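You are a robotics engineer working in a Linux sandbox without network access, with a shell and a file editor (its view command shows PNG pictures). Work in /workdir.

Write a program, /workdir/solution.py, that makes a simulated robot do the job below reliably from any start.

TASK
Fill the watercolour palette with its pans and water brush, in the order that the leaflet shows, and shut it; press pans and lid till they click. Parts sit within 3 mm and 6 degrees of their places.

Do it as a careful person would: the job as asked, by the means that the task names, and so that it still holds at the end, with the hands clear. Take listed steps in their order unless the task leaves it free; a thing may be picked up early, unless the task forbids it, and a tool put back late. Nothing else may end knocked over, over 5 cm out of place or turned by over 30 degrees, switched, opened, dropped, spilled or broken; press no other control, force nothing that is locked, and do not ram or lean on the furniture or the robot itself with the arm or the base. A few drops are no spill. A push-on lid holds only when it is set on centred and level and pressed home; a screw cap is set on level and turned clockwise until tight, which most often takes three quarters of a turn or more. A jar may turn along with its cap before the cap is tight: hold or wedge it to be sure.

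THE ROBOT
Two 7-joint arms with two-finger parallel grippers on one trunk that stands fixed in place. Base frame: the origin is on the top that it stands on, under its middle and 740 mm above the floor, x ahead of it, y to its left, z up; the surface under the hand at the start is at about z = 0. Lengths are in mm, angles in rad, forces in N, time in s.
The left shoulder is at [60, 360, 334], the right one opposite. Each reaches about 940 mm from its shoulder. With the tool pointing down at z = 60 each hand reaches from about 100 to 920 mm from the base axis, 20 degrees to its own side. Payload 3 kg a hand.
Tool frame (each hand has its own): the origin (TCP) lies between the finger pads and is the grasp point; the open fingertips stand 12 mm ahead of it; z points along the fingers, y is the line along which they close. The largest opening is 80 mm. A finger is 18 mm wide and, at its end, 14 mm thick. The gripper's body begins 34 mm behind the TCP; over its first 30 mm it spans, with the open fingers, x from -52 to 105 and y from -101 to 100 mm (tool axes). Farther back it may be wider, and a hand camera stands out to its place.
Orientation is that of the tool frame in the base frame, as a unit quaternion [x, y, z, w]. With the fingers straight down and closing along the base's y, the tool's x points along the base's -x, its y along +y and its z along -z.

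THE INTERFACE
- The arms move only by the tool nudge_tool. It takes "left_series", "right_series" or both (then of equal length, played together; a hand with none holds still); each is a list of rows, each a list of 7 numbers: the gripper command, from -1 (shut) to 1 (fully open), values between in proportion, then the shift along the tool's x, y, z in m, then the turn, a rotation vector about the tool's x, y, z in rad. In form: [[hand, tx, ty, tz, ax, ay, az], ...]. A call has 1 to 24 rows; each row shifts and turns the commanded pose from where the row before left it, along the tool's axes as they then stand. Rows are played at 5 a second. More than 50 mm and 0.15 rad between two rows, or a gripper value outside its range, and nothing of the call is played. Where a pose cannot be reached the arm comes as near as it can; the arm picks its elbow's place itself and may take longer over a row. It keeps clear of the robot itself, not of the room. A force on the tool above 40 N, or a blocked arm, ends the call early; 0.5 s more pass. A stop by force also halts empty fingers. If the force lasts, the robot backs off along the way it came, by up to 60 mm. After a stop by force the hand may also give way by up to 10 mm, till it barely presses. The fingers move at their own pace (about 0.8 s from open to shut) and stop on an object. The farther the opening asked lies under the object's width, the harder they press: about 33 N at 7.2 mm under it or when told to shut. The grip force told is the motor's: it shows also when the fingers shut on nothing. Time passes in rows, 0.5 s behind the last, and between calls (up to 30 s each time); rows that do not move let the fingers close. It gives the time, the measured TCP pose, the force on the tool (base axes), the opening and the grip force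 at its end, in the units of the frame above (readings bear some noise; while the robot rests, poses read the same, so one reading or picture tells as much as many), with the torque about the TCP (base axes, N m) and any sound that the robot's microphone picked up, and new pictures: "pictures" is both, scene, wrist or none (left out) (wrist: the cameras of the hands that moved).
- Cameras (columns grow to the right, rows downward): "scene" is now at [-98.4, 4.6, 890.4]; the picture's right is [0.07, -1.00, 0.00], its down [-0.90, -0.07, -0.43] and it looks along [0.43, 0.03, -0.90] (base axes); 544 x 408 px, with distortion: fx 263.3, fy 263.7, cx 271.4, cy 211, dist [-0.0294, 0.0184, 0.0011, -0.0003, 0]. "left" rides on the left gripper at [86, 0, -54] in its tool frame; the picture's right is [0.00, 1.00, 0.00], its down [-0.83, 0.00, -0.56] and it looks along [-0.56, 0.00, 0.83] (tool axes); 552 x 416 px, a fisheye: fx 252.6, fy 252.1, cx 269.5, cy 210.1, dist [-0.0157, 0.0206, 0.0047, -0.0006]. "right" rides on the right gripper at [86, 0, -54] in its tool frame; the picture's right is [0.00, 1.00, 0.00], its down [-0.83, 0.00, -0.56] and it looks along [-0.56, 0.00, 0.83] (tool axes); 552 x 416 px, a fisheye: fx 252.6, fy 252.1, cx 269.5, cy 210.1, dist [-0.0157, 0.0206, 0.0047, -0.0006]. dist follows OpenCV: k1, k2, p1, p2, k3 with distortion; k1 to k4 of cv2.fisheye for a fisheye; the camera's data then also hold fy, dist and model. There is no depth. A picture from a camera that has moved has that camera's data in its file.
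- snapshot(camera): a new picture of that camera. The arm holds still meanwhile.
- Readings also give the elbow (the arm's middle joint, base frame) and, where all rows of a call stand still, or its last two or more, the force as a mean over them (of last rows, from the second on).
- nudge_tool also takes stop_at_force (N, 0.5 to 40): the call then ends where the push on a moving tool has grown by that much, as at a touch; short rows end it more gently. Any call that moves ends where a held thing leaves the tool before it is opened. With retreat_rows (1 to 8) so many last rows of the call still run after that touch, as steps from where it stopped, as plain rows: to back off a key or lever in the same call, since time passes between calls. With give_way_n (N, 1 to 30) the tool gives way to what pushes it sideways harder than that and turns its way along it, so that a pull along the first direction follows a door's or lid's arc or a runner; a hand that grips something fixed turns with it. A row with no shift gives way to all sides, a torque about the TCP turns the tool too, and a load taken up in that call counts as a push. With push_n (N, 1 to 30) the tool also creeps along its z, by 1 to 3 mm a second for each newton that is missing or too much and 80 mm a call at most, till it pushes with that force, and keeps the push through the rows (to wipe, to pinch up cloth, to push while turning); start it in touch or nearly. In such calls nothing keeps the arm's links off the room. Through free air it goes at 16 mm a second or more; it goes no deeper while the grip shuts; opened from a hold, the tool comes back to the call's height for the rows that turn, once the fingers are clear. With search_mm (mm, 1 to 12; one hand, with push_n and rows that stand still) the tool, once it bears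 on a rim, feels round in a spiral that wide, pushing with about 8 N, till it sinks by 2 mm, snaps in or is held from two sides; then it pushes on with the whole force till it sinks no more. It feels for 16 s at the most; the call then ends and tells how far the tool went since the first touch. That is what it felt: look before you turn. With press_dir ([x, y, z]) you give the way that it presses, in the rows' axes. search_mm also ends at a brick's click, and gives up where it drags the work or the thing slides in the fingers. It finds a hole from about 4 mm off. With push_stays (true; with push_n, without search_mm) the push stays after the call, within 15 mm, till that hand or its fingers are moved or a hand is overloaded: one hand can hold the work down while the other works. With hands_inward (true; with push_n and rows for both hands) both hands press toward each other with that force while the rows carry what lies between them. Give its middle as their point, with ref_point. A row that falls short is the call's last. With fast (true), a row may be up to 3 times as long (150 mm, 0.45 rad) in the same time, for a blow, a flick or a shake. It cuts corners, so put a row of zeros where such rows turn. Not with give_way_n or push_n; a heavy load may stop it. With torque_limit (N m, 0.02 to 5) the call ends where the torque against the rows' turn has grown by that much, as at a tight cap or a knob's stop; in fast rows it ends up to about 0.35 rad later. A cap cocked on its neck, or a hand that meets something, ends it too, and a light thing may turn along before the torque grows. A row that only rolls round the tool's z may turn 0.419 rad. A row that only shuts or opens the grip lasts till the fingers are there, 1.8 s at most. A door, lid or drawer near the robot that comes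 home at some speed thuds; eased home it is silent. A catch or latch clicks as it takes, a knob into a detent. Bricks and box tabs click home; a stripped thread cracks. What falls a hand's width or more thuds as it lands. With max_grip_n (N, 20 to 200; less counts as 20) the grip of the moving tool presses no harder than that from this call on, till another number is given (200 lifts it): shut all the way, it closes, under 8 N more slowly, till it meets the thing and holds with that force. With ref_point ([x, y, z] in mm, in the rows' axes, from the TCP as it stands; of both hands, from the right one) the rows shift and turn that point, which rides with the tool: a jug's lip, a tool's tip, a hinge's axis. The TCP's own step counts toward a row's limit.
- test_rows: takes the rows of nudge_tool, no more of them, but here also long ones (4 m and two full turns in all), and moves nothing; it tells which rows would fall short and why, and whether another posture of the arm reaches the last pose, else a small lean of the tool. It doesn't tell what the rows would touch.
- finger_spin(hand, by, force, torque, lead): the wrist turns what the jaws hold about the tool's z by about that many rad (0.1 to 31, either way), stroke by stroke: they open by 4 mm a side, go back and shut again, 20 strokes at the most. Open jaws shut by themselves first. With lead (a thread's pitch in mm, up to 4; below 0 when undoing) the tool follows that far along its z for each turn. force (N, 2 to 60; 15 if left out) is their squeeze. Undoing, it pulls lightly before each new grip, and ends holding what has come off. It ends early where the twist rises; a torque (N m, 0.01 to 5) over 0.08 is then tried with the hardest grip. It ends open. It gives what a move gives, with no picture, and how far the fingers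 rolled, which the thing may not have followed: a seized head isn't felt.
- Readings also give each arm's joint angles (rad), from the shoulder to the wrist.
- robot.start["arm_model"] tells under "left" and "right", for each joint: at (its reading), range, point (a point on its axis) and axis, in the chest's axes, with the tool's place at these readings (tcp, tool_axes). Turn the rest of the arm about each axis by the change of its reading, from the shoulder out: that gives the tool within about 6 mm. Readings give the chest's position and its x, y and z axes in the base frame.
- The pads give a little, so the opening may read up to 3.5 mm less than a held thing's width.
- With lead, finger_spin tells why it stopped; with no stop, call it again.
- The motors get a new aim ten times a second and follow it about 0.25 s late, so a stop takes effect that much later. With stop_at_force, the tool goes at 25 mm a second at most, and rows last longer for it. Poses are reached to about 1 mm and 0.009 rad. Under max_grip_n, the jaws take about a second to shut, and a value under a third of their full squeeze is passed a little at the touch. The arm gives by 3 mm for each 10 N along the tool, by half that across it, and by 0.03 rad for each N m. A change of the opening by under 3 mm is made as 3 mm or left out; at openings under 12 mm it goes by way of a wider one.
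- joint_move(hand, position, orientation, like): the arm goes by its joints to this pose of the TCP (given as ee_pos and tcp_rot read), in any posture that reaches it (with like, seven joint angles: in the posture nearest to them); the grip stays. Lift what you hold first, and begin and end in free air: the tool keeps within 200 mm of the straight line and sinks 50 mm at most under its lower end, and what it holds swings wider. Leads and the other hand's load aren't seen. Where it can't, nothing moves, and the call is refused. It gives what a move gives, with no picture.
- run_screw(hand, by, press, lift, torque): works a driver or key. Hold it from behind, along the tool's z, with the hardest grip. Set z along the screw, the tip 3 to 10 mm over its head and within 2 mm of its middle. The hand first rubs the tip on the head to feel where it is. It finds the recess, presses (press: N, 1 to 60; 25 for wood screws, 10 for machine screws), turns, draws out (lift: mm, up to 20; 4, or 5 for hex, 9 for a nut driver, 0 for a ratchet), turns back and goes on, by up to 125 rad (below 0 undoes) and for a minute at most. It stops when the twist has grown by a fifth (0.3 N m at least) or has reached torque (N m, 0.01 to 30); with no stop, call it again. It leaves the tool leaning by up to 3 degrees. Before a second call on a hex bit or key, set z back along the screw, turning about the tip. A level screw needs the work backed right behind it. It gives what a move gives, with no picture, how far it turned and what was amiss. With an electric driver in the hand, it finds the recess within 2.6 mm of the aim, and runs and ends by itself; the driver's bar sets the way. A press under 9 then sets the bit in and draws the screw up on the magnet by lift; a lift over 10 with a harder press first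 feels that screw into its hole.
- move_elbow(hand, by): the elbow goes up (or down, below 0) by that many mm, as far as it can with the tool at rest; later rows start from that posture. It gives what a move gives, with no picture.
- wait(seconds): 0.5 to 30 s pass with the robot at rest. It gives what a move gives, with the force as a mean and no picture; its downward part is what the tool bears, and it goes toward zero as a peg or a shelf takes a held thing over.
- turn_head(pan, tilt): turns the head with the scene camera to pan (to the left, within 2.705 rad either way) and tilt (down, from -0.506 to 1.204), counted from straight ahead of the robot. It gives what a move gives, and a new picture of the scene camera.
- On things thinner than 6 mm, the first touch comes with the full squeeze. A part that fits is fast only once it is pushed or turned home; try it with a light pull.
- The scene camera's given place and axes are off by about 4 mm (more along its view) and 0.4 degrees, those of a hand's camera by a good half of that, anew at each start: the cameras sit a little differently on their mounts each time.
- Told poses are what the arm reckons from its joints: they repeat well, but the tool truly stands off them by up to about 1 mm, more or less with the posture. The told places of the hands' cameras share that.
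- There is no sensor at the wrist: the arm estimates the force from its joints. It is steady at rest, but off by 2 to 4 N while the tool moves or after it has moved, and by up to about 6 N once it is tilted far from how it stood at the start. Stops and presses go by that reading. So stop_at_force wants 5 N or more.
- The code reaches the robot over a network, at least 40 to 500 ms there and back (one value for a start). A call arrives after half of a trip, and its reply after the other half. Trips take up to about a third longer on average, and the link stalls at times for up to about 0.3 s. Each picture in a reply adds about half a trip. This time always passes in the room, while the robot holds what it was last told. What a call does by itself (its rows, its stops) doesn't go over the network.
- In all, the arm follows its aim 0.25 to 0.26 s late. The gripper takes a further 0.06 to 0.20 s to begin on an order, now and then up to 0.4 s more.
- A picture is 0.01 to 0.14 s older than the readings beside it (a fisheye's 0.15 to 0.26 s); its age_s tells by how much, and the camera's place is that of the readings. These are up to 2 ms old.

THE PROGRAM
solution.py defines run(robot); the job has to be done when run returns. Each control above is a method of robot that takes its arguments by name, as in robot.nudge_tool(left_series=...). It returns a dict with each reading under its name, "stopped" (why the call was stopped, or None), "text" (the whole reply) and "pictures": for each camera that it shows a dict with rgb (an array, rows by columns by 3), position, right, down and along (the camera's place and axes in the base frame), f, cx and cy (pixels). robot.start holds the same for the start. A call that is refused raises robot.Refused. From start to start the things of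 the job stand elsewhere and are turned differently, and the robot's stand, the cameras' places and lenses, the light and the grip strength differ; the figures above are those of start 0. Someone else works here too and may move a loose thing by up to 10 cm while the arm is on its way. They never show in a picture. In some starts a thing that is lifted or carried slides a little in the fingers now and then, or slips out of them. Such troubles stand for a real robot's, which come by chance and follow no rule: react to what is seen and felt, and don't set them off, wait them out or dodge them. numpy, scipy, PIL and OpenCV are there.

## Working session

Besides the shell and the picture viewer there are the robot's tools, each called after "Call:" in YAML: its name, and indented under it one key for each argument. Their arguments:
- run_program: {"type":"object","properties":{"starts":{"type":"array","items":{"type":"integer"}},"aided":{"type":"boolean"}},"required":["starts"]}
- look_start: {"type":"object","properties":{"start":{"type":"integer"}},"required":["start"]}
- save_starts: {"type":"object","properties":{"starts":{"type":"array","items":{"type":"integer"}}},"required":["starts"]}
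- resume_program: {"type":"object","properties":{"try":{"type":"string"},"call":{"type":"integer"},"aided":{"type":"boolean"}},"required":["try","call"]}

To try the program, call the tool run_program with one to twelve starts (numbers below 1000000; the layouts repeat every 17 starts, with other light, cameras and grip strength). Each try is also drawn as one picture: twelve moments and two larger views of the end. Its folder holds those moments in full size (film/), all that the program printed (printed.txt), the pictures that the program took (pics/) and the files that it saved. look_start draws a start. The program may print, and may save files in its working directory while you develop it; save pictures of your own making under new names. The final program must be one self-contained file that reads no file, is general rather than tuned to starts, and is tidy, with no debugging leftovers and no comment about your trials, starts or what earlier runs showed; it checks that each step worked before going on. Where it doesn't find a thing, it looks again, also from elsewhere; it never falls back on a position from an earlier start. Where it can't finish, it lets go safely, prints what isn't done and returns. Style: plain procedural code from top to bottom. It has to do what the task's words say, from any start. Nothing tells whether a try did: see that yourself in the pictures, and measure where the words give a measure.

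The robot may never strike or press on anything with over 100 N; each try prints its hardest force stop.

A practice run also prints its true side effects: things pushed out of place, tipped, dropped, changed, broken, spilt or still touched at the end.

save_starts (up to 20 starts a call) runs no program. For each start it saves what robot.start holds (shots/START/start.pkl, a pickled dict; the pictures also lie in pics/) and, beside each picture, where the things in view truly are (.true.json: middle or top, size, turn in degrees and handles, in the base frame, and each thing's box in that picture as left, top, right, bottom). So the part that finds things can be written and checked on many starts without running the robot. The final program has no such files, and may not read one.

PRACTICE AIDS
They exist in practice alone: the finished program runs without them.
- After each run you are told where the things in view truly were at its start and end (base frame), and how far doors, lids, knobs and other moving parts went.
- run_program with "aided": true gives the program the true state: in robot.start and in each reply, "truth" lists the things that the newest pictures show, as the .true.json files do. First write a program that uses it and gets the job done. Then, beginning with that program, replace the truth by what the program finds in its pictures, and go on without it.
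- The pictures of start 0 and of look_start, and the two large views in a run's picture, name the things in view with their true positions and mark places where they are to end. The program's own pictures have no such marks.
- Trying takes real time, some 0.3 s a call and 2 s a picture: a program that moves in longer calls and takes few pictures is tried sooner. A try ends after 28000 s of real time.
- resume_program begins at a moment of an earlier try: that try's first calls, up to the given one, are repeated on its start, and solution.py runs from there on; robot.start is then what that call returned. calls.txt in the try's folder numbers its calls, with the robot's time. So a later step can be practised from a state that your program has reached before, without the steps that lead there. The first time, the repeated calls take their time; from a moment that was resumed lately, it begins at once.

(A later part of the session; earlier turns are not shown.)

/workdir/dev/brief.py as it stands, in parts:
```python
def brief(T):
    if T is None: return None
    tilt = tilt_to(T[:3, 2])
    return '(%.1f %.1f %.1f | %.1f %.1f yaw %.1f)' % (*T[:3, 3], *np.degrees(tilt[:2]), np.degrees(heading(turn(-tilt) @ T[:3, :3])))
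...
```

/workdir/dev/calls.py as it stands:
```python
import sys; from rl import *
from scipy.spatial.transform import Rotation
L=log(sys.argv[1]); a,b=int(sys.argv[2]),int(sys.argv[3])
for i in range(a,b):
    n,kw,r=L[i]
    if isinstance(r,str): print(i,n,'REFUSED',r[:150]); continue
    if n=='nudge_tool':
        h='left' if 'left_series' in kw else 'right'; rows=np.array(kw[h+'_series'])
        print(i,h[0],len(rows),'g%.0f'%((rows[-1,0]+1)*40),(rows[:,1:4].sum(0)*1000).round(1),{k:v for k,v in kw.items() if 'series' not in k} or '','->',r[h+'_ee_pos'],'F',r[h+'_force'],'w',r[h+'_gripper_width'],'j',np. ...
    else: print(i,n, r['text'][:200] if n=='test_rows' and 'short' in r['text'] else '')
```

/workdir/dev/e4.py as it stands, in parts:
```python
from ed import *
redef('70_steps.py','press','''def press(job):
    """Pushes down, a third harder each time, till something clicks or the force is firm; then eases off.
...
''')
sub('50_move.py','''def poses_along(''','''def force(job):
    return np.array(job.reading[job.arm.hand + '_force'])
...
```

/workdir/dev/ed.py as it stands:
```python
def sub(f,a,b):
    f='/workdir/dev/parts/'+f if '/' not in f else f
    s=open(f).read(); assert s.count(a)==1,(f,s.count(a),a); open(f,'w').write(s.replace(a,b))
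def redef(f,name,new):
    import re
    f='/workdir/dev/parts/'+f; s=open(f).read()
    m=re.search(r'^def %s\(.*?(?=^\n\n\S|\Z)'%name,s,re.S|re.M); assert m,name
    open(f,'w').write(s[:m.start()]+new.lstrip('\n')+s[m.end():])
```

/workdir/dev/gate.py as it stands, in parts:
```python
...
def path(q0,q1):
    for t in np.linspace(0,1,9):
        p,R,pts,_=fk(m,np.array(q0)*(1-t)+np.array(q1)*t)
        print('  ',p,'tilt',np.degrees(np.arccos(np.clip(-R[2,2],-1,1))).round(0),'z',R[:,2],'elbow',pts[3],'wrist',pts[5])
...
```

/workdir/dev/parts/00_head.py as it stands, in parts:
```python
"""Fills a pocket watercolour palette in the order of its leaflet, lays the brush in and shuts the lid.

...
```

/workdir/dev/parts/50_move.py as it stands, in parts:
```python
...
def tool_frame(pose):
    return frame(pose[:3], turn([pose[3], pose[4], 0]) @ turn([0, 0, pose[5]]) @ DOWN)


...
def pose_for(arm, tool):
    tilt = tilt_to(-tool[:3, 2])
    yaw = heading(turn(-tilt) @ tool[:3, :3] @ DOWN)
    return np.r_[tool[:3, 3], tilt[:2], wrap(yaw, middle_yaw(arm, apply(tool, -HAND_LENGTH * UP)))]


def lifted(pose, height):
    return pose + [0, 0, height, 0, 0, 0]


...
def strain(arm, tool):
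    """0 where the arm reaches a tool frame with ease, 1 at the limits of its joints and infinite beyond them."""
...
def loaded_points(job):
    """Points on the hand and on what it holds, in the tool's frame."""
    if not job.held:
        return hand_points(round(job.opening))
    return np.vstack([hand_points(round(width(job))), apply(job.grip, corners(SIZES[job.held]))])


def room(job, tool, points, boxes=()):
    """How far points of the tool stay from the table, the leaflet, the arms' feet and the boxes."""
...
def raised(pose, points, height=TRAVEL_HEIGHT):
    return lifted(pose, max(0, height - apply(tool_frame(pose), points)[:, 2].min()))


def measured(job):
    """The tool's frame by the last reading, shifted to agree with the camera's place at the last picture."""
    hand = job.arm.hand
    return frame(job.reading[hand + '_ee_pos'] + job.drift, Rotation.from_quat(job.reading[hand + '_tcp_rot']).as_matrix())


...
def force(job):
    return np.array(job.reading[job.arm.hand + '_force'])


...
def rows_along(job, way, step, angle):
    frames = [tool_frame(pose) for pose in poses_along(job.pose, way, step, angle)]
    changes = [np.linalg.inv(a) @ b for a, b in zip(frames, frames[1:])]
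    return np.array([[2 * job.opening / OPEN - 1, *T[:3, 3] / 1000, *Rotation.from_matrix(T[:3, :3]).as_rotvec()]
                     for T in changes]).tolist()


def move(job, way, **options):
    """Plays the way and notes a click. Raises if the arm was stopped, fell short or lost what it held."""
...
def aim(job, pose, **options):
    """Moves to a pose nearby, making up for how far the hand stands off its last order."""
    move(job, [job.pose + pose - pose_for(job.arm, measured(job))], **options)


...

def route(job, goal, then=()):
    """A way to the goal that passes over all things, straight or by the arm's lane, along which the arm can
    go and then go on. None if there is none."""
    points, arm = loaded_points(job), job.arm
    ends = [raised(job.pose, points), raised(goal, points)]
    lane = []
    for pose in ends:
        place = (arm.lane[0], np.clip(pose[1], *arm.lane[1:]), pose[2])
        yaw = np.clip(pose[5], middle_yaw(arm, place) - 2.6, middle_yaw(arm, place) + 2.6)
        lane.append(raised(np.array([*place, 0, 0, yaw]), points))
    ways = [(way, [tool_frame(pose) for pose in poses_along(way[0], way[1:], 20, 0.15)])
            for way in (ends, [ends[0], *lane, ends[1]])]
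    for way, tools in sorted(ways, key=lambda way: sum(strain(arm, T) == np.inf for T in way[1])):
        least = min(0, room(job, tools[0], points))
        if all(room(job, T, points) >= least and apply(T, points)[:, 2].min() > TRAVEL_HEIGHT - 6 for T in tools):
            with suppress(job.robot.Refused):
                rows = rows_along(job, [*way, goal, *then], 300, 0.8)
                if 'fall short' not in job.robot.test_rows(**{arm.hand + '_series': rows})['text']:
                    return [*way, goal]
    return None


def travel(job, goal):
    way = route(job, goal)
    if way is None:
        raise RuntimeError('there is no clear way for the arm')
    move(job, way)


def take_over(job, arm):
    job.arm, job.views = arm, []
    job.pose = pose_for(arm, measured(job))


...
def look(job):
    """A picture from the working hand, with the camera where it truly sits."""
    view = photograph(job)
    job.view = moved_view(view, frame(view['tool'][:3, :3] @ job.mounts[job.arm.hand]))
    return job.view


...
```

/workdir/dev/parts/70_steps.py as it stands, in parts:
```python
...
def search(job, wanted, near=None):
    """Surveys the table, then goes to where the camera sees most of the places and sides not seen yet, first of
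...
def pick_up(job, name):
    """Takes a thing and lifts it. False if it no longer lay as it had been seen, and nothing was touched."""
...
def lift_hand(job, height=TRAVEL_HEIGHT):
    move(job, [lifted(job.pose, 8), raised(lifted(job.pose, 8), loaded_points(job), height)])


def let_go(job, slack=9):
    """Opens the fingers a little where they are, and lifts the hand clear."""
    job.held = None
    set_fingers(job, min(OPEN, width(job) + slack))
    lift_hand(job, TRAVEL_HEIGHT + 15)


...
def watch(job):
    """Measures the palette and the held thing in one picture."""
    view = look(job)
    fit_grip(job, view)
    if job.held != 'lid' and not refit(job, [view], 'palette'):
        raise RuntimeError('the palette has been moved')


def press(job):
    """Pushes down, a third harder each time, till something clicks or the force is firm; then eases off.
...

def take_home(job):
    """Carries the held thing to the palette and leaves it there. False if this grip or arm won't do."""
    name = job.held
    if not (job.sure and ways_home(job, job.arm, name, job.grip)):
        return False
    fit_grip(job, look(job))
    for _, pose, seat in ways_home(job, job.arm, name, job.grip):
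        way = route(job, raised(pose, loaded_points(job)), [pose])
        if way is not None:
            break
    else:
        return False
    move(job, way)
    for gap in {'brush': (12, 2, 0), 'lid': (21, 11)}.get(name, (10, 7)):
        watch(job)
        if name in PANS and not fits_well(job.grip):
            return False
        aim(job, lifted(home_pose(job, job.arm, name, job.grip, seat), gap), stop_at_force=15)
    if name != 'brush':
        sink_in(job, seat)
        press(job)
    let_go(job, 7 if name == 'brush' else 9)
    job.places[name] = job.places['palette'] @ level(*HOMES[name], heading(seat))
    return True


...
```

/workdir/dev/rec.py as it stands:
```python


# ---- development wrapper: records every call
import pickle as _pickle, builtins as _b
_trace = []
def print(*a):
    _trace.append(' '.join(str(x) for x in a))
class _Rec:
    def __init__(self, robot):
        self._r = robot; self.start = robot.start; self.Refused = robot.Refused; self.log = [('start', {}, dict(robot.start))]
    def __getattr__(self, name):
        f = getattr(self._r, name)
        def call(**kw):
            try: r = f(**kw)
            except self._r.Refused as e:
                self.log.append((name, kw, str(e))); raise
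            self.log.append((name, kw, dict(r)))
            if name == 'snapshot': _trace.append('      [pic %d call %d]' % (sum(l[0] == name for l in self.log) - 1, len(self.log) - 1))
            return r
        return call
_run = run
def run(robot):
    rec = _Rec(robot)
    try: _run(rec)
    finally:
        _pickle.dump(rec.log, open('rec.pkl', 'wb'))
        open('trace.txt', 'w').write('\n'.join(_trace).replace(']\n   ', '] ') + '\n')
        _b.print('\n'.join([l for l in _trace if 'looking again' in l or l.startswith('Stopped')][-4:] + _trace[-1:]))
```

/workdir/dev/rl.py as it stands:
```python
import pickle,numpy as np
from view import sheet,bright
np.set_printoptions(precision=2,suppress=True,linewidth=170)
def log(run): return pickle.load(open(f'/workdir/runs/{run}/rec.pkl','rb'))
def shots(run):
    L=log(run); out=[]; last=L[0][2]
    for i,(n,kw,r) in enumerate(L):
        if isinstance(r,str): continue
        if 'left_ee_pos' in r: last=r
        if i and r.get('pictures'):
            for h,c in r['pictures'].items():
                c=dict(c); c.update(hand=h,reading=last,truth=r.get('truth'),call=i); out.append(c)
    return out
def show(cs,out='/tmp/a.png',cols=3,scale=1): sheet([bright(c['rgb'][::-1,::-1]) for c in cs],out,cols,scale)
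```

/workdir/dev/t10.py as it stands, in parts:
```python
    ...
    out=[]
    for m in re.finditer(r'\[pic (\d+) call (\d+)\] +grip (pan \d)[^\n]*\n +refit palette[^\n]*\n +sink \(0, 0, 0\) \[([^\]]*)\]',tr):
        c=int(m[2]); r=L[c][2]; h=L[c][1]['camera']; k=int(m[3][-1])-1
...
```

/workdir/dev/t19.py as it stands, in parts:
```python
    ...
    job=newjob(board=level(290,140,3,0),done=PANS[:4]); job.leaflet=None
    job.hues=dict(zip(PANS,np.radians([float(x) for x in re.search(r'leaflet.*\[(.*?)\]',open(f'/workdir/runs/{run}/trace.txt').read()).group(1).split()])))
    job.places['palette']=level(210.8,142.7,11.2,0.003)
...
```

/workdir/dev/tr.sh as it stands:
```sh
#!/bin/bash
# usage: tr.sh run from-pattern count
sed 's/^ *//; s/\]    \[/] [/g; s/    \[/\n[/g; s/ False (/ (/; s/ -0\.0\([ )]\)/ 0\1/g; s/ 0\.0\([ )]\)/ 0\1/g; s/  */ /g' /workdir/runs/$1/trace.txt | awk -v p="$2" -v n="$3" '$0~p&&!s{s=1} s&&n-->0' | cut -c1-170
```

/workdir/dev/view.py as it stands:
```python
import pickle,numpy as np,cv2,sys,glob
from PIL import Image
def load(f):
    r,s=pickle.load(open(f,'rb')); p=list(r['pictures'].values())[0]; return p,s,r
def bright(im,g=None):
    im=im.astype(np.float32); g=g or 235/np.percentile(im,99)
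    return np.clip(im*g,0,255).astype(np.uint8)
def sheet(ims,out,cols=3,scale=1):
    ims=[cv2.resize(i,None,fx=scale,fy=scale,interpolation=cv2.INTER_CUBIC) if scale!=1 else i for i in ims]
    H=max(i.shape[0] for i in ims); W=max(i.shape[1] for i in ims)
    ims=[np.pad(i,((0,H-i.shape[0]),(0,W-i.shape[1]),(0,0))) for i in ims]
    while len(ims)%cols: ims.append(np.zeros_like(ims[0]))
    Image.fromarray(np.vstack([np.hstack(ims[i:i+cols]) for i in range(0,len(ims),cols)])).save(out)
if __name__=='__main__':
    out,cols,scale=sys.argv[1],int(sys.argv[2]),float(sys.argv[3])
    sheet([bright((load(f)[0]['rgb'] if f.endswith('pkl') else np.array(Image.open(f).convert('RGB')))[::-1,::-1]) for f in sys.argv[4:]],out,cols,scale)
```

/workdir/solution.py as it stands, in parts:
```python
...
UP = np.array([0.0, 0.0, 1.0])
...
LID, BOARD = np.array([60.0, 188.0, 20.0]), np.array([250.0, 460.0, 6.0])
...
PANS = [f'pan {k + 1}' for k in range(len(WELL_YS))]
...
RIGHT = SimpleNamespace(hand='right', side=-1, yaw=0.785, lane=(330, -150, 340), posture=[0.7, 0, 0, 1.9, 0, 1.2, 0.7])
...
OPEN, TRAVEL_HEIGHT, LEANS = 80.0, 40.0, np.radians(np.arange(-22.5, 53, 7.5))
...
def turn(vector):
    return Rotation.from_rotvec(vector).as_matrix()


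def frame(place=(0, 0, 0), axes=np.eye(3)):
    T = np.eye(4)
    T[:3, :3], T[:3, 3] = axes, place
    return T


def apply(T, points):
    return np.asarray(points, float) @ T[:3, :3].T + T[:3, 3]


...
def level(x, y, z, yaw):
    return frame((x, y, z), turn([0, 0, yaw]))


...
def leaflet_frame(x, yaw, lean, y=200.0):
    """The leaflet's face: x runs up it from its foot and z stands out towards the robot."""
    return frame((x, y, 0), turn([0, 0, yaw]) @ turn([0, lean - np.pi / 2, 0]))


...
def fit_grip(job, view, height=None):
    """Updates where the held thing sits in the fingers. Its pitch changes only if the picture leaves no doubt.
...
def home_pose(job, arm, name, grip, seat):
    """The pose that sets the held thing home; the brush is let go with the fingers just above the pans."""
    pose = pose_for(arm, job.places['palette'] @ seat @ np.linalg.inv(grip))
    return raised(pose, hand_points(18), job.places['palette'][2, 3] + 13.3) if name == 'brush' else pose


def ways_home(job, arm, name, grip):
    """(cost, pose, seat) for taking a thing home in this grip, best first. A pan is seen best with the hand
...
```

```bash
cd /workdir/dev; cat > t21.py <<'E'
from rl import *
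import sys,glob,os,re
for d in sorted(glob.glob('/workdir/runs/02[01]*')):
    run=os.path.basename(d); t=open(d+'/trace.txt').read()
    if 'DONE brush' not in t: continue
    s=t.split('DONE brush')[1]; s=s[:s.index('press')] 
    L=log(run); print(run)
    for m in re.finditer(r'call (\d+)\] +refit (palette|lid) [\d.]+ \w+ \(([^|]*)\|',s):
        tr=[x for x in L[int(m.group(1))][2]['truth'] if x['name']=={'palette':'watercolour palette','lid':'palette lid'}[m.group(2)]]
        print('   ',m.group(2),m.group(3),tr[0]['centre'] if tr else None,end=';')
    print()
    c0=int(re.findall(r'call (\d+)\]',s)[-1]); sinks=re.findall(r'sink (\([^)]*\)) \[([^\]]*)\]',s)
    for k,(o,e) in enumerate(sinks):
        i=c0+4+4*k; h='left' if 'left_series' in L[i][1] else 'right'
        print('      ',o,np.array(e.split(),float)*[1,1,1,1000,1000,1000],'dF',np.subtract(L[i][2][h+'_force'],L[i-1][2][h+'_force']),'dT',np.subtract(L[i][2][h+'_torque'],L[i-1][2][h+'_torque']))
E
python t21.py
```

```text
020_start12
    palette 261.6 192.9 10.9  [261.0, 193.0, 11.0];    lid 360.3 190.0 14.8  [360.0, 191.0, 16.0];    lid 360.3 190.2 15.0  [360.0, 191.0, 16.0];
       (0, 0, 0) [ 0.36  0.27  3.38 -0.    2.   -0.  ] dF [-1.5 -0.2  0.1] dT [-0.13  0.05  0.14]
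020_start13
    palette 211.5 142.3 10.7  [212.0, 143.0, 11.0];    lid 310.0 139.8 14.9  [310.0, 141.0, 16.0];    lid 310.0 140.0 14.8  [310.0, 141.0, 16.0];
       (0, 0, 0) [ 0.49  0.55  5.83 -4.   11.   -5.  ] dF [1.6 1.7 4.4] dT [-0.22  0.34  0.15]
       (0, 1, 0) [ 0.6  -0.85  6.03  5.    5.   -4.  ] dF [ 0.5 -1.4  6.7] dT [-0.1   0.13  0.21]
       (0, -1, 0) [ 0.68  0.35  6.13  2.   -0.   -1.  ] dF [2.7 1.2 5.9] dT [ 0.07  0.08 -0.11]
       (0.8, 0, 0) [0.49 0.05 5.93 1.   4.   0.  ] dF [-1.4 -1.3  5.4] dT [ 0.26 -0.14  0.05]
       (-0.8, 0, 0) [ 0.39  0.46  3.33 -7.   -0.   -1.  ] dF [-0.1 -0.4  0.1] dT [ 0.19  0.   -0.01]
020_start15
    palette 261.5 193.0 11.1  [261.0, 194.0, 11.0];    lid 360.6 190.4 15.0  [360.0, 191.0, 16.0];    lid 360.6 190.5 14.9  [360.0, 191.0, 16.0];
       (0, 0, 0) [-0.37  0.34  3.78 -2.   -5.    0.  ] dF [-0.6  1.  -0.8] dT [0.04 0.05 0.05]
020_start16
    palette 260.9 292.4 10.7  [261.0, 293.0, 11.0];    lid 359.8 289.6 14.7  [360.0, 291.0, 16.0];    lid 359.8 289.7 15.0  [360.0, 291.0, 16.0];
       (0, 0, 0) [-0.02  0.12  3.48 -1.   -1.    1.  ] dF [ 1.8  0.2 -1.6] dT [-0.02  0.15  0.06]
020_start5
    palette 260.0 393.0 10.9  [261.0, 393.0, 11.0];    lid 359.4 390.8 14.8  [360.0, 391.0, 16.0];    palette 259.8 393.9 10.2  [261.0, 393.0, 11.0];    lid 359.5 388.9 14.9  [360.0, 391.0, 16.0];    lid 359.3 389.3 15.0  [360.0, 391.0, 16.0];
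       (0, 0, 0) [  0.33  -0.09   5.24 -12.     1.    -1.  ] dF [0.8 1.  2.4] dT [-0.22  0.02  0.12]
020_start8
    palette 211.7 143.0 10.7  [211.0, 143.0, 11.0];    lid 311.1 140.4 15.3  [310.0, 141.0, 16.0];    lid 311.0 140.5 15.2  [310.0, 141.0, 16.0];
       (0, 0, 0) [-0.   -0.15  3.52 -2.    0.    5.  ] dF [-0.6  2.4 -0.5] dT [-0.05  0.13  0.  ]
020_start9
    palette 261.7 243.4 11.4  [262.0, 243.0, 11.0];    lid 360.4 240.8 16.0  [361.0, 241.0, 16.0];    lid 360.2 241.1 16.0  [361.0, 241.0, 16.0];    palette 260.8 243.4 11.8  [262.0, 243.0, 11.0];    palette 261.9 243.7 11.9  [262.0, 243.0, 11.0];    lid 366.3 242.4 15.8  [366.0, 242.0, 16.0];    lid 366.2 242.4 16.0  [366.0, 242.0, 16.0];
       (0, 0, 0) [-0.42 -0.25  3.71  1.   -2.   -2.  ] dF [-0.3  0.4  0.1] dT [-0.03 -0.06 -0.01]
021_start1
    palette 259.7 241.8 11.2  [260.0, 242.0, 11.0];    lid 359.3 240.1 15.3  [360.0, 241.0, 16.0];    lid 359.4 240.2 15.2  [360.0, 241.0, 16.0];
       (0, 0, 0) [-0.2  -0.36  3.38 -3.   -3.   -1.  ] dF [-0.8  0.9 -1.1] dT [-0.12 -0.18 -0.09]
021_start10
    palette 261.4 392.4 10.4  [260.0, 392.0, 11.0];    lid 360.8 390.3 15.2  [360.0, 391.0, 16.0];    palette 261.5 394.2 10.0  [260.0, 392.0, 11.0];    lid 360.8 390.7 15.0  [360.0, 391.0, 16.0];    lid 361.0 390.9 15.1  [360.0, 391.0, 16.0];
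       (0, 0, 0) [  0.17  -0.42   5.83 -10.    -4.     2.  ] dF [ 0.6 -0.7  3.1] dT [-0.22  0.13  0.04]
       (0, 1, 0) [ 0.28 -0.22  5.53 -6.   -2.    3.  ] dF [-1.2  1.   3.8] dT [-0.62  0.1   0.04]
       (0, -1, 0) [  0.27   0.38   4.83 -10.    -7.    -2.  ] dF [-1.   0.4  3.7] dT [-0.11 -0.29  0.13]
021_start11
    palette 261.3 393.9 9.6  [261.0, 393.0, 11.0];    lid 360.6 390.1 14.3  [360.0, 391.0, 16.0];    lid 360.6 390.5 14.4  [360.0, 391.0, 16.0];
       (0, 0, 0) [-0.27  0.13  5.74 -6.   -3.   -0.  ] dF [ 1.6 -0.2  1.6] dT [-0.31  0.2   0.04]
       (0, 1, 0) [ 0.12  0.23  4.84 -7.    2.   -0.  ] dF [-0.9 -1.1  1.5] dT [-0.07 -0.13  0.04]
021_start14
    palette 260.0 391.7 10.4  [260.0, 392.0, 11.0];    lid 359.7 389.6 15.0  [360.0, 391.0, 16.0];    lid 359.7 389.8 15.2  [360.0, 391.0, 16.0];
       (0, 0, 0) [-0.01  0.23  3.76  0.    0.    4.  ] dF [-0.5 -3.2 -0.9] dT [ 0.16 -0.17  0.03]
021_start17
    palette 260.5 141.4 10.1  [261.0, 142.0, 11.0];    lid 359.9 140.0 14.5  [360.0, 140.0, 16.0];    lid 359.8 140.3 14.5  [360.0, 140.0, 16.0];
       (0, 0, 0) [ 0.28  0.19  2.82 -2.    6.    1.  ] dF [-1.7  2.   1. ] dT [-0.17 -0.04 -0.08]
021_start2
    palette 260.9 190.8 10.4  [261.0, 191.0, 11.0];    lid 360.5 189.9 14.8  [360.0, 190.0, 16.0];    lid 360.5 190.2 15.0  [360.0, 190.0, 16.0];
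       (0, 0, 0) [0.66 0.04 6.83 2.   5.   0.  ] dF [ 0.6 -1.1  6.7] dT [-0.32 -0.04  0.11]
       (0, 1, 0) [-0.24  0.24  3.64 -5.    3.    0.  ] dF [-0.2  0.9  0.3] dT [-0.01 -0.02  0.09]
021_start3
    palette 260.7 191.1 11.6  [261.0, 191.0, 11.0];    lid 360.3 190.4 15.1  [360.0, 190.0, 16.0];    lid 360.3 190.3 15.2  [360.0, 190.0, 16.0];
       (0, 0, 0) [-0.69 -0.25  2.91 -3.   -2.   -0.  ] dF [1.8 0.4 0.4] dT [-0.07  0.13 -0.08]
021_start4
    palette 260.6 192.1 10.7  [261.0, 193.0, 11.0];    lid 360.0 190.0 14.6  [360.0, 191.0, 16.0];    lid 360.0 189.9 14.6  [360.0, 191.0, 16.0];
       (0, 0, 0) [-0.24 -0.29  4.32 -3.   -5.   -0.  ] dF [ 1.  -0.1 -0.2] dT [-0.03  0.05  0.07]
021_start6
    palette 260.0 192.4 10.8  [261.0, 192.0, 11.0];    lid 359.4 190.5 14.5  [360.0, 191.0, 16.0];    lid 359.3 190.6 14.5  [360.0, 191.0, 16.0];
       (0, 0, 0) [ 0.18  0.09  3.62 -2.   -7.    2.  ] dF [0.7 0.3 1.1] dT [-0.03 -0.02  0.07]
021_start7
    palette 259.8 292.2 11.3  [261.0, 293.0, 11.0];    lid 359.2 289.8 15.3  [360.0, 291.0, 16.0];    lid 359.1 290.0 15.4  [360.0, 291.0, 16.0];
       (0, 0, 0) [ 0.29  0.28  6.18 -6.   -1.   -0.  ] dF [ 0.5 -0.9  5.2] dT [-0.1   0.22  0.03]
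       (0, 1, 0) [-0.2   0.18  5.38 -7.   -2.   -0.  ] dF [ 0.  -1.4  3.1] dT [-0.24  0.05  0.01]
```

```bash
cd /workdir/dev; cp -r parts parts_v021; python - <<'E'
from ed import *
sub('50_move.py','''def route(job, goal, then=()):''','''def reaches(job, way):
    with suppress(job.robot.Refused):
        rows = rows_along(job, way, 300, 0.8)
        return 'fall short' not in job.robot.test_rows(**{job.arm.hand + '_series': rows})['text']
    return False


def route(job, goal, then=()):''')
sub('50_move.py','''        if all(room(job, T, points) >= least and apply(T, points)[:, 2].min() > TRAVEL_HEIGHT - 6 for T in tools):
            with suppress(job.robot.Refused):
                rows = rows_along(job, [*way, goal, *then], 300, 0.8)
                if 'fall short' not in job.robot.test_rows(**{arm.hand + '_series': rows})['text']:
                    return [*way, goal]
''','''        if (all(room(job, T, points) >= least and apply(T, points)[:, 2].min() > TRAVEL_HEIGHT - 6 for T in tools)
                and reaches(job, [*way, goal, *then])):
            return [*way, goal]
''')
sub('70_steps.py','''def take_home(job):''','''def hook_on(job, seat):
    """Lowers the lid aslant, so that one corner catches the palette and draws it into line, and levels it."""
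    ways = []
    for sides in product((1, -1), (1, -1), (0,)):
        corner, slant = LID / 2 * (sides - UP), np.cross(UP, sides) * [0.03, 0.08, 0]
        seats_on_way = [seat @ frame(corner + np.multiply(sides, shift) + height * UP, turn(share * slant)) @ frame(-corner)
                        for shift, height, share in ((2.2, 10, 1), (2.2, 3.5, 1), (-1, 3.5, 1), (-2, 3.5, 0))]
        ways.append([home_pose(job, job.arm, 'lid', job.grip, T) for T in seats_on_way])
    for way in sorted(ways, key=lambda way: max(strain(job.arm, tool_frame(pose)) for pose in way)):
        if reaches(job, way):
            for pose in way[:1] + way:
                aim(job, pose)
            gap = measured(job)[2, 3] - pose[2]
            print('   hook', np.round(way[0] - way[-1], 2), np.round(pose_for(job.arm, measured(job)) - pose, 3), force(job))  # dev
            job.places['palette'][:2, 3] = (measured(job) @ job.grip)[:2, 3]
            if gap < 1.2:
                return
            move(job, [lifted(job.pose, 14)])
    raise RuntimeError('the lid did not go on')


def take_home(job):''')
E
cat > exp_lid.py <<'E'


def run(robot):
    job = SimpleNamespace(robot=robot, reading=robot.start, arm=RIGHT, opening=OPEN, mounts={}, drift=np.zeros(3),
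                          clicked=False, leaflet=None, board=None, hues=None, rests=[], held=None, done=PANS + ['brush'],
                          places=dict.fromkeys(['palette', 'lid']), tried=[], regrips=0)
    job.hues = dict(zip(PANS, np.radians([50, 24, 1, -27, -93, -145, 121]))); job.barrel_first = True
    job.board = level(340, BOARD_Y, 3, 0); job.leaflet = leaflet_frame(525, 0, 0.4)
    take_over(job, RIGHT)
    lift_hand(job, 100)
    search(job, ['palette', 'lid'])
    while not pick_up(job, 'lid'): pass
    fit_grip(job, look(job))
    _, pose, seat = ways_home(job, job.arm, 'lid', job.grip)[0]
    travel(job, raised(pose, loaded_points(job)))
    for e in ((0,0,0),(1.5,0,0),(-1.5,0,0),(0,2,0),(0,-2,0),(1.2,1.8,0),(-1.2,-1.8,0),(1.2,-1.8,0.01),(-1.2,1.8,-0.01),(0,0,0.015)):
        job.places['palette'] = job.places['palette'] @ level(e[0], e[1], 0, e[2])
        watch(job)
        aim(job, lifted(home_pose(job, job.arm, 'lid', job.grip, seat), 14))
        print('ERR', e)
        try: hook_on(job, seat)
        except RuntimeError as t: print('FAIL', t)
        job.places['palette'] = job.places['palette'] @ level(0, 0, 0, -e[2])
        r = robot.snapshot(camera='right')
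        print([(t['name'][-7:], t['centre'], t['yaw'], t['tilt']) for t in r['truth'] if 'palette' in t['name'] and 'leaf' not in t['name']])
        move(job, [lifted(job.pose, 17)])
    hook_on(job, seat); press(job); let_go(job)
E
cat > bx.sh <<'E'
#!/bin/bash
# usage: bx.sh expfile "extra python line"
cd /workdir/dev; (cat parts/*.py brief.py; echo "$2"; cat $1 rec.py) > ../solution.py; python -m py_compile ../solution.py
E
chmod +x bx.sh; ./bx.sh exp_lid.py 'BOARD_Y=290'; grep -n -B1 'DONE brush' ../runs/021_start7/trace.txt | cut -c1-100; python calls.py 021_start7 432 438; sed -n '434,440p' ../runs/021_start7/calls.txt | cut -c1-150
```

```text
176-   sits brush (0.1 1.3 0.6 | 0.0 -0.0 yaw 0.1)
177:DONE brush 507.5
432 test_rows 
433 r 3 g80 [-0.6 -0.3 -4.6]  -> [243.2, 271.8, 70.1] F [-0.3, 0.1, 1.4] w 80.1 j   
434 wait 
435 snapshot 
436 test_rows 
437 test_rows 
434 507.5 s wait
435 507.7 s snapshot
436 508.4 s test_rows
437 508.5 s test_rows
438 508.7 s test_rows
439 510.0 s nudge_tool
440 511.2 s wait
```

```bash
cd /workdir/dev; python - <<'E'
from ed import *
sub('70_steps.py','''            job.places['palette'][:2, 3] = (measured(job) @ job.grip)[:2, 3]
            if gap < 1.2:
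                return
''','''            if gap < 1.2:
                job.places['palette'][:2, 3] = (measured(job) @ job.grip)[:2, 3]
                return
''')
E
./bx.sh exp_lid.py 'BOARD_Y=290'
```

```text
(no output)
```

Call:
resume_program:
  try: "021_start7"
  call: 435
  aided: true

```text
start 7: the program ran to its end; ended at 788 s after 346 calls; force stops 0; side effects: none; picture: runs/022_start7/film.png
truly, at the start (base frame, mm): water brush middle [436.0, 290.0, 24.0], turned -180.0 degrees; watercolour pan middle [420.0, 135.0, 12.0], turned 166.0 degrees; watercolour pan middle [326.0, 479.0, 12.0], turned -156.0 degrees; watercolour pan middle [454.0, 53.0, 10.0], turned -24.0 degrees; watercolour pan middle [208.0, 433.0, 10.0], turned -176.0 degrees; watercolour pan middle [224.0, 113.0, 12.0], turned -61.0 degrees; watercolour pan middle [358.0, 531.0, 10.0], turned 170.0 degrees; watercolour pan middle [347.0, 116.0, 12.0], turned -38.0 degrees; palette lid middle [360.0, 290.0, 16.0], turned -90.0 degrees; pocket palette leaflet middle [612.0, 232.0, 133.0], turned -87.0 degrees; yellow t-shirt middle [310.0, -148.0, 18.0], its own corners (two of the hem, then the upper outer ends) [[355.0, -84.0, 1.0], [324.0, -23.0, 2.0], [250.0, -94.0, 44.0], [391.0, -78.0, 16.0]], the middle of its top edge [319.0, -233.0, 34.0], 29% lying open; small board middle [340.0, 290.0, 12.0], turned -90.0 degrees; watercolour palette middle [260.0, 290.0, 11.0], turned -90.0 degrees
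truly, at the end (base frame, mm): water brush middle [242.0, 288.0, 18.0], turned 180.0 degrees; watercolour pan middle [265.0, 365.0, 18.0], turned 91.0 degrees; watercolour pan middle [266.0, 340.0, 18.0], turned 90.0 degrees; watercolour pan middle [266.0, 315.0, 18.0], turned 91.0 degrees; watercolour pan middle [266.0, 290.0, 18.0], turned 90.0 degrees; watercolour pan middle [266.0, 265.0, 18.0], turned -90.0 degrees; watercolour pan middle [266.0, 240.0, 18.0], turned 90.0 degrees; watercolour pan middle [267.0, 215.0, 18.0], turned -90.0 degrees; palette lid middle [258.0, 290.0, 20.0], turned -90.0 degrees; watercolour palette middle [258.0, 290.0, 11.0], turned -90.0 degrees; small board middle [341.0, 291.0, 12.0], turned -90.0 degrees; pocket palette leaflet middle [612.0, 232.0, 133.0], turned -87.0 degrees; yellow t-shirt middle [310.0, -148.0, 18.0], its own corners (two of the hem, then the upper outer ends) [[355.0, -84.0, 1.0], [324.0, -23.0, 2.0], [250.0, -94.0, 44.0], [391.0, -78.0, 16.0]], the middle of its top edge [319.0, -233.0, 34.0], 29% lying open
   hook [ 6.16  4.97 11.64 -0.03  0.08 -0.01] [ 0.472 -0.22   0.38   0.002  0.003  0.002] [0.6 1.5 1.1]
```

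```bash
cd /workdir/dev; ./tr.sh 022_start7 'held' 70
```

```text
held lid 59.4 True (-0.0 -0.3 11.3 | -180.0 0 yaw 90.0)
[pic 7 call 37] grip lid 0.83 123 (0.1 0 0.1 | -0.2 0 yaw -0.2)
[pic 8 call 41] grip lid 0.89 134 (-0.1 0 -1.6 | 0.2 0 yaw 0.2)
ERR (0, 0, 0)
hook [ 6.22 4.99 11.64 -0.03 0.08 -0. ] [ 0.01 0.247 1.693 0.006 0.006 -0. ] [2.1 1.2 1.2] hook [ 6.24 -4.93 11.63 0.03 0.08 -0. ] [ 0.02 0.747 3.097 0.007 0.01 -0. ] [ 0
FAIL the arm fell short
[pic 9 call 61]
[('tte lid', [258.0, 296.0, 35.0], -90.0, 4), ('palette', [258.0, 295.0, 11.0], -90.0, 0)] [pic 10 call 64] grip lid 0.84 128 (0.0 -0.1 -0.2 | -0.6 0 yaw 0)
ERR (1.5, 0, 0)
hook [ 6.23 4.99 11.64 -0.03 0.08 -0. ] [ 0.483 1.217 3.075 -0.003 0.002 -0.006] [-0.3 5.2 3.3] hook [ 6.26 -4.94 11.63 0.03 0.08 -0. ] [ 1.792 -0.683 3.18 0.007 0.001 0.
FAIL the lid did not go on
[pic 11 call 94]
[('tte lid', [265.0, 294.0, 34.0], -90.0, 0), ('palette', [257.0, 294.0, 11.0], -90.0, 0)] [pic 12 call 97] grip lid 0.91 143 (-0.0 -0.2 0.1 | -1.4 0 yaw 0)
ERR (-1.5, 0, 0)
hook [ 6.22 4.99 11.64 -0.03 0.08 -0. ] [ 0.701 0.83 2.835 -0.002 0.002 0. ] [1.1 4. 3.2] hook [ 6.24 -4.94 11.63 0.03 0.08 -0. ] [ 0.011 1.43 2.539 -0. 0.003 0. ] [ 1.3 
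FAIL the lid did not go on
[pic 13 call 127]
[('tte lid', [263.0, 295.0, 35.0], -90.0, 1), ('palette', [257.0, 295.0, 11.0], -90.0, 0)] [pic 14 call 130] grip lid 0.84 136 (-0.2 -0.2 0.1 | -1.6 0 yaw 0)
ERR (0, 2, 0)
hook [ 6.21 4.99 11.63 -0.03 0.08 -0. ] [0.504 1.2 2.6 0.004 0.005 0.002] [-1.5 2.5 4.8] hook [ 6.23 -4.93 11.61 0.03 0.08 -0. ] [ 0.413 -0.4 2.704 0.007 0.005 -0.001] [-
FAIL the lid did not go on
[pic 15 call 160]
[('tte lid', [264.0, 298.0, 35.0], -90.0, 1), ('palette', [256.0, 296.0, 11.0], -90.0, 0)] [pic 16 call 163] grip lid 0.9 150 (-0.0 -0.2 0.3 | -1.5 0 yaw -0.1)
ERR (0, -2, 0)
hook [ 6.19 4.98 11.63 -0.03 0.08 -0. ] [ 0.99 -0.041 2.34 0.004 0.001 -0.002] [0. 4.2 6.5] hook [ 6.21 -4.92 11.61 0.03 0.08 -0. ] [ 1.299 1.259 2.745 0.018 -0.001 0.003
FAIL the lid did not go on
[pic 17 call 193]
[('tte lid', [264.0, 294.0, 36.0], -90.0, 1), ('palette', [256.0, 290.0, 11.0], -90.0, 0)] [pic 18 call 196] grip lid 0.91 156 (-0.1 -0.2 0.2 | -1.6 0 yaw 0)
ERR (1.2, 1.8, 0)
hook [ 6.17 4.97 11.63 -0.03 0.08 -0. ] [-0.146 0.839 2.417 -0. -0.001 -0. ] [-0.6 1.1 6.4] hook [ 6.19 -4.92 11.6 0.03 0.08 -0. ] [ 0.863 0.039 2.521 0.017 0.004 -0.002]
FAIL the lid did not go on
[pic 19 call 226]
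[('tte lid', [265.0, 298.0, 35.0], -90.0, 1), ('palette', [257.0, 290.0, 11.0], -90.0, 0)] [pic 20 call 229] grip lid 0.88 150 (-0.0 -0.2 0.3 | -0.7 0 yaw 0)
ERR (-1.2, -1.8, 0)
hook [ 6.15 4.96 11.63 -0.03 0.08 -0.01] [ 0.718 0.211 2.875 0.001 -0.004 -0.001] [ 0.4 -1.4 7.4] hook [ 6.17 -4.91 11.6 0.03 0.08 -0.01] [0.827 0.311 2.179 0.004 0.005 0
FAIL the lid did not go on
[pic 21 call 259]
[('tte lid', [264.0, 295.0, 35.0], -90.0, 1), ('palette', [257.0, 295.0, 11.0], -90.0, 0)] [pic 22 call 262] grip lid 0.89 153 (0.0 -0.2 0 | -1.0 0 yaw 0)
ERR (1.2, -1.8, 0.01)
hook [ 6.1 5.02 11.64 -0.03 0.08 -0.01] [ 0.041 0.894 2.659 -0.004 0.002 -0.002] [-1.5 3.7 3.5] hook [ 6.22 -4.85 11.6 0.03 0.08 -0.01] [2.29 0.494 2.163 0.017 0.007 0.00
FAIL the lid did not go on
[pic 23 call 292]
[('tte lid', [265.0, 292.0, 34.0], -89.0, 1), ('palette', [257.0, 293.0, 11.0], -89.0, 0)] [pic 24 call 295] grip lid 0.87 149 (0.2 -0.5 0 | -1.3 0 yaw 0)
ERR (-1.2, 1.8, -0.01)
hook [ 6.2 4.9 11.64 -0.03 0.08 -0.01] [ 1.276 1.203 2.478 0.001 0.004 -0.006] [0.5 4.2 2.3] hook [ 6.12 -4.97 11.62 0.03 0.08 -0.01] [-0.755 1.903 2.782 0.005 -0.005 0.0
FAIL the lid did not go on
[pic 25 call 325]
[('tte lid', [264.0, 295.0, 37.0], -90.0, 0), ('palette', [261.0, 296.0, 11.0], -89.0, 0)] [pic 26 call 328] grip lid 0.94 161 (-0.0 0 -0.1 | 0 0.0 yaw 0)
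ERR (0, 0, 0.015)
hook [ 6.08 5.06 11.64 -0.03 0.08 -0.01] [ 0.176 0.045 0.779 0.009 -0.003 -0.003] [2. 4.5 1.3] [pic 27 call 336]
[('tte lid', [259.0, 291.0, 24.0], -89.0, 1), ('palette', [260.0, 292.0, 11.0], -89.0, 0)] hook [ 6.16 4.97 11.64 -0.03 0.08 -0.01] [ 0.472 -0.22 0.38 0.002 0.003 0.002] 
```

```bash
cd /workdir/dev; python - <<'E'
s=open('exp_lid.py').read()
a=s.index('    for e in (')
s=s[:a]+'''    def tru():
        r = robot.snapshot(camera='right')['truth']
        return {t['name']: t for t in r}
    def show():
        t = tru(); print('      ', [(t[n]['centre'], t[n]['yaw'], t[n]['tilt']) for n in ('palette lid', 'watercolour palette')], np.round((measured(job) @ job.grip)[:3, 3], 1), force(job))
    off = job.places['palette'][:2, 3] - tru()['watercolour palette']['centre'][:2]
    for e, sides in (((0,0),(1,1,0)),((0,0),(1,-1,0)),((0,0),(-1,1,0)),((0,0),(-1,-1,0)),((1,1.5),(1,1,0)),((-1,-1.5),(1,-1,0)),((1,-1.5),(-1,1,0)),((-1,1.5),(-1,-1,0))):
        t = tru()['watercolour palette']
        job.places['palette'] = level(*(np.array(t['centre'][:2]) + off + e), 11, np.radians(t['yaw'] + 90))
        watch(job)
        aim(job, lifted(home_pose(job, job.arm, 'lid', job.grip, seat), 14))
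        watch(job)
        print('ERR', e, sides)
        corner, slant = LID / 2 * (sides - UP), np.cross(UP, sides) * [0.03, 0.08, 0]
        for k, (shift, height, share) in enumerate(((2.2, 10, 1), (2.2, 10, 1), (2.2, 3.5, 1), (-1, 3.5, 1), (-2, 3.0, 0))):
            T = seat @ frame(corner + np.multiply(sides, shift) + height * UP, turn(share * slant)) @ frame(-corner)
            try: aim(job, home_pose(job, job.arm, 'lid', job.grip, T))
            except RuntimeError as x: print(x); break
            if k > 1: show()
        move(job, [lifted(job.pose, 17)])
'''
open('exp_lid.py','w').write(s)
E
./bx.sh exp_lid.py 'BOARD_Y=290'
```

```text
(no output)
```

Call:
resume_program:
  try: "021_start7"
  call: 435
  aided: true

```text
start 7: the program ran to its end; ended at 629 s after 150 calls; force stops 0; side effects: pan lid is still touched; picture: runs/023_start7/film.png
truly, at the start (base frame, mm): water brush middle [436.0, 290.0, 24.0], turned -180.0 degrees; watercolour pan middle [420.0, 135.0, 12.0], turned 166.0 degrees; watercolour pan middle [326.0, 479.0, 12.0], turned -156.0 degrees; watercolour pan middle [454.0, 53.0, 10.0], turned -24.0 degrees; watercolour pan middle [208.0, 433.0, 10.0], turned -176.0 degrees; watercolour pan middle [224.0, 113.0, 12.0], turned -61.0 degrees; watercolour pan middle [358.0, 531.0, 10.0], turned 170.0 degrees; watercolour pan middle [347.0, 116.0, 12.0], turned -38.0 degrees; palette lid middle [360.0, 290.0, 16.0], turned -90.0 degrees; pocket palette leaflet middle [612.0, 232.0, 133.0], turned -87.0 degrees; yellow t-shirt middle [310.0, -148.0, 18.0], its own corners (two of the hem, then the upper outer ends) [[355.0, -84.0, 1.0], [324.0, -23.0, 2.0], [250.0, -94.0, 44.0], [391.0, -78.0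, 16.0]], the middle of its top edge [319.0, -233.0, 34.0], 29% lying open; small board middle [340.0, 290.0, 12.0], turned -90.0 degrees; watercolour palette middle [260.0, 290.0, 11.0], turned -90.0 degrees
truly, at the end (base frame, mm): water brush middle [240.0, 295.0, 18.0], turned -180.0 degrees; watercolour pan middle [265.0, 368.0, 18.0], turned 90.0 degrees; watercolour pan middle [265.0, 343.0, 18.0], turned 90.0 degrees; watercolour pan middle [265.0, 318.0, 18.0], turned 90.0 degrees; watercolour pan middle [264.0, 293.0, 18.0], turned 90.0 degrees; watercolour pan middle [264.0, 268.0, 18.0], turned -90.0 degrees; watercolour pan middle [264.0, 243.0, 18.0], turned 90.0 degrees; watercolour pan middle [264.0, 218.0, 18.0], turned -90.0 degrees; palette lid middle [257.0, 295.0, 40.0], turned -90.0 degrees; watercolour palette middle [256.0, 293.0, 11.0], turned -90.0 degrees; small board middle [340.0, 291.0, 12.0], turned -90.0 degrees; pocket palette leaflet middle [612.0, 232.0, 133.0], turned -87.0 degrees; yellow t-shirt middle [310.0, -148.0, 18.0], its own corners (two of the hem, then the upper outer ends) [[355.0, -84.0, 1.0], [324.0, -23.0, 2.0], [250.0, -94.0, 44.0], [391.0, -78.0, 16.0]], the middle of its top edge [319.0, -233.0, 34.0], 29% lying open
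       [([257.0, 294.0, 23.0], -90.0, 0), ([256.0, 293.0, 11.0], -90.0, 0)] [255.9 293.3  23.1] [-2.5 -5.1  4.2]
```

```bash
cd /workdir/dev; ./tr.sh 023_start7 'held' 90 | sed 's/\[pic [0-9]* call [0-9]*\] *//g; s/\.0\([],]\)/\1/g' | grep -v '^$'
```

```text
held lid 59.4 True (-0.0 0.3 10.8 | 179.9 0 yaw 90.0)
grip lid 0.89 131 (0.0 0.1 0.2 | -0.2 0 yaw 0.1)
grip lid 0.92 135 (0.0 0 -0.1 | 0 0 yaw 0)
grip lid 0.95 140 (-0.0 0 0.1 | 0 -0.0 yaw 0)
ERR (0, 0) (1, 1, 0)
[([264, 295, 28], -90, 5), ([261, 293, 11], -90, 0)] [262.8 294.1 26.7] [-1.5 -0.9 -0.6] 
[([262, 293, 28], -90, 5), ([261, 293, 11], -90, 0)] [261.1 292.1 27.9] [-1.9 -1.3 -0.1] 
[([260, 292, 24], -90, 1), ([260, 292, 11], -90, 0)] [259.1 291.2 23.1] [1.2 2.8 1.7] grip lid 0.91 134 (-0.0 0 0 | 0 -0
grip lid 0.93 136 (0.0 0 -0.0 | 0 -0.0 yaw 0)
ERR (0, 0) (1, -1, 0)
[([262, 288, 28], -90, 5), ([259, 291, 11], -90, 0)] [261. 287.7 28.1] [-1.1 -0.6 -0.1] 
[([259, 290, 28], -90, 5), ([259, 291, 11], -90, 0)] [258.4 290.1 27.7] [ 0.6 -0.1 1.4] 
[([258, 292, 22], -90, 0), ([258, 292, 11], -90, 0)] [256.9 291.8 21.8] [ 0.5 -3.5 3. ] grip lid 0.93 136 (0.0 0 0 | 0 -
grip lid 0.93 137 (0.0 0 0 | 0.1 0 yaw 0)
ERR (0, 0) (-1, 1, 0)
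the arm fell short
grip lid 0.91 134 (-0.0 0 0.0 | 0 0.0 yaw 0)
grip lid 0.93 137 (-0.0 0 -0.0 | -0.1 0 yaw 0)
ERR (0, 0) (-1, -1, 0)
[([254, 289, 28], -90, 5), ([258, 292, 11], -90, 0)] [253.8 288.1 27.4] [-1.7 -0.4 0.3] 
[([258, 292, 28], -90, 5), ([258, 292, 11], -90, 0)] [257.2 291. 28.3] [-2.6 -2.3 1.3] 
[([259, 293, 22], -90, 1), ([259, 292, 11], -90, 0)] [258.3 292.4 21.5] [-2.4 -3.8 2. ] grip lid 0.92 137 (0.0 -0.1 0.1 
grip lid 0.92 137 (-0.0 0 -0.1 | -0.1 0 yaw 0)
ERR (1, 1.5) (1, 1, 0)
[([263, 296, 28], -90, 5), ([259, 292, 11], -90, 0)] [262.1 296.3 27.6] [-0.7 -0.2 0.1] 
[([260, 292, 29], -90, 5), ([259, 292, 11], -90, 0)] [259.9 291.8 28.3] [-0.8 -0.9 -0.4] 
[([257, 291, 22], -90, 1), ([258, 291, 11], -90, 0)] [256.8 291. 21.6] [1.3 1.5 0.3] grip lid 0.93 138 (-0.0 0 -0.0 | 
grip lid 0.94 140 (-0.0 0 0 | 0 -0.0 yaw 0)
ERR (-1, -1.5) (1, -1, 0)
[([261, 286, 28], -90, 5), ([258, 291, 11], -90, 0)] [260.1 285.7 28.2] [-0.6 0.5 -0.3] 
[([258, 290, 28], -90, 5), ([257, 291, 11], -90, 0)] [256.6 289.1 27.8] [ 3.4 -0.7 -1.3] 
[([256, 292, 23], -90, 0), ([256, 291, 11], -90, 0)] [255. 290.9 23.2] [ 2.3 -1.1 0.3] grip lid 0.91 135 (-0.0 0 0 | 0
grip lid 0.95 142 (-0.0 0 0 | 0 0 yaw 0)
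ERR (1, -1.5) (-1, 1, 0)
the arm fell short
grip lid 0.87 130 (0.0 0 0.0 | 0.1 0 yaw -0.1)
grip lid 0.95 142 (-0.0 0 -0.1 | -0.1 0 yaw 0)
ERR (-1, 1.5) (-1, -1, 0)
[([252, 289, 28], -90, 5), ([256, 291, 11], -90, 0)] [251. 288.9 28.1] [-2.5 -0.8 0. ] 
[([255, 291, 27], -90, 5), ([256, 291, 11], -90, 0)] [254.2 291. 26.8] [-2.6 -3.4 -1.8] 
[([257, 294, 23], -90, 0), ([256, 293, 11], -90, 0)] [255.9 293.3 23.1] [-2.5 -5.1 4.2]
```

```bash
cd /workdir/dev; python - <<'E'
from ed import *
redef('70_steps.py','hook_on','''
def hook_on(job, seat):
    """Lowers the lid aslant, with one corner beyond the palette's. Its end wall, and then its side wall, each
    nudge the palette into line before the opposite wall comes down."""
    ways = []
    for x, y in product((1, -1), repeat=2):
        corner = LID / 2 * [x, y, -1]
        steps = (((2.3, 2.8, 11), 1, 1), ((2.3, 2.8, 3.5), 1, 1), ((2.3, -1.8, 3.5), 1, 1), ((2.3, -2.3, 3.5), 0, 1),
                 ((-1.5, -2, 3.5), 0, 1), ((-2, -2, 3), 0, 0))
        slants = [frame(corner + np.multiply(shift, (x, y, 1)), turn([-0.03 * y * pitch, 0.08 * x * roll, 0]))
                  for shift, pitch, roll in steps]
        ways.append([home_pose(job, job.arm, 'lid', job.grip, seat @ T @ frame(-corner)) for T in slants])
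    for way in sorted(ways, key=lambda way: max(strain(job.arm, tool_frame(pose)) for pose in way)):
        if reaches(job, way):
            for pose in way[:1] + way:
                aim(job, pose)
                print('   hook', np.round(pose - way[-1], 2), np.round(pose_for(job.arm, measured(job)) - pose, 3), force(job))  # dev
            job.places['palette'][:2, 3] = (measured(job) @ job.grip)[:2, 3]
            return
    raise RuntimeError('the arm cannot set the lid on')
''')
s=open('exp_lid.py').read()
a=s.index('    for e, sides in (')
s=s[:a]+'''    import random
    for e in ((0,0,0),(0,0,0),(1.2,1.8,0),(-1.2,-1.8,0),(1.2,-1.8,0.008),(-1.2,1.8,-0.008),(0,2.2,0),(0,0,0.015),(0,0,-0.015),(0,0,0)):
        t = tru()['watercolour palette']
        job.places['palette'] = level(*(np.array(t['centre'][:2]) + off + e[:2]), 11, np.radians(t['yaw'] + 90) + e[2])
        aim(job, lifted(home_pose(job, job.arm, 'lid', job.grip, seat), 14))
        watch(job)
        print('ERR', e)
        hook_on(job, seat); show()
        move(job, [lifted(job.pose, -2)]); show()
        move(job, [lifted(job.pose, 19)])
'''
open('exp_lid.py','w').write(s)
E
./bx.sh exp_lid.py 'BOARD_Y=390'; grep -B3 'DONE brush' ../runs/021_start11/trace.txt | cut -c1-100
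```

```text
      [pic 78 call 522] refit palette 0.75 False (261.8 391.9 10.7 | 0.1 0.3 yaw -0.4)
   refit brush 0.91 False (245.6 391.6 18.2 | 0.0 -0.0 yaw -0.2)
   sits brush (0.8 -0.4 0.4 | -0.1 -0.3 yaw 0.2)
DONE brush 683.1
```

Call:
resume_program:
  try: "021_start11"
  call: 522
  aided: true

```text
start 11: the program crashed; ended at 730 s after 42 calls; force stops 0; side effects: pan lid is still touched; picture: runs/024_start11/film.png
truly, at the start (base frame, mm): water brush middle [436.0, 390.0, 24.0], turned -180.0 degrees; watercolour pan middle [219.0, 176.0, 12.0], turned -105.0 degrees; watercolour pan middle [475.0, 415.0, 10.0], turned -161.0 degrees; watercolour pan middle [441.0, 198.0, 12.0], turned -82.0 degrees; watercolour pan middle [363.0, 578.0, 12.0], turned 36.0 degrees; watercolour pan middle [390.0, 268.0, 12.0], turned -101.0 degrees; watercolour pan middle [220.0, 597.0, 12.0], turned 52.0 degrees; watercolour pan middle [307.0, 590.0, 12.0], turned -46.0 degrees; palette lid middle [360.0, 390.0, 16.0], turned -90.0 degrees; pocket palette leaflet middle [619.0, 364.0, 133.0], turned -92.0 degrees; small board middle [340.0, 390.0, 12.0], turned -90.0 degrees; watercolour palette middle [260.0, 390.0, 11.0], turned -90.0 degrees; yellow t-shirt middle [310.0, -48.0, 18.0], its own corners (two of the hem, then the upper outer ends) [[355.0, 16.0, 1.0], [324.0, 76.0, 2.0], [250.0, 6.0, 44.0], [391.0, 22.0, 16.0]], the middle of its top edge [318.0, -133.0, 34.0], 29% lying open
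truly, at the end (base frame, mm): water brush middle [245.0, 393.0, 18.0], turned 180.0 degrees; watercolour pan middle [269.0, 468.0, 18.0], turned 90.0 degrees; watercolour pan middle [269.0, 443.0, 18.0], turned 90.0 degrees; watercolour pan middle [269.0, 418.0, 18.0], turned 90.0 degrees; watercolour pan middle [269.0, 393.0, 18.0], turned -91.0 degrees; watercolour pan middle [269.0, 368.0, 18.0], turned -90.0 degrees; watercolour pan middle [269.0, 343.0, 18.0], turned -90.0 degrees; watercolour pan middle [269.0, 318.0, 18.0], turned -90.0 degrees; palette lid middle [360.0, 391.0, 54.0], turned -90.0 degrees; small board middle [340.0, 391.0, 12.0], turned -90.0 degrees; watercolour palette middle [261.0, 393.0, 11.0], turned -90.0 degrees; pocket palette leaflet middle [619.0, 364.0, 133.0], turned -92.0 degrees; yellow t-shirt middle [310.0, -48.0, 18.0], its own corners (two of the hem, then the upper outer ends) [[355.0, 16.0, 1.0], [324.0, 76.0, 2.0], [250.0, 6.0, 44.0], [391.0, 22.0, 16.0]], the middle of its top edge [318.0, -133.0, 34.0], 29% lying open
   grip lid 0.64 142 (-0.4 -0.9 1.0 | -0.5 -0.1 yaw -0.3)
Traceback (most recent call last):
  File "solution.py", line 1535, in run
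    try: _run(rec)
         ~~~~^^^^^
  File "solution.py", line 1494, in run
    _, pose, seat = ways_home(job, job.arm, 'lid', job.grip)[0]
                    ~~~~~~~~~~~~~~~~~~~~~~~~~~~~~~~~~~~~~~~~^^^
IndexError: list index out of range
```

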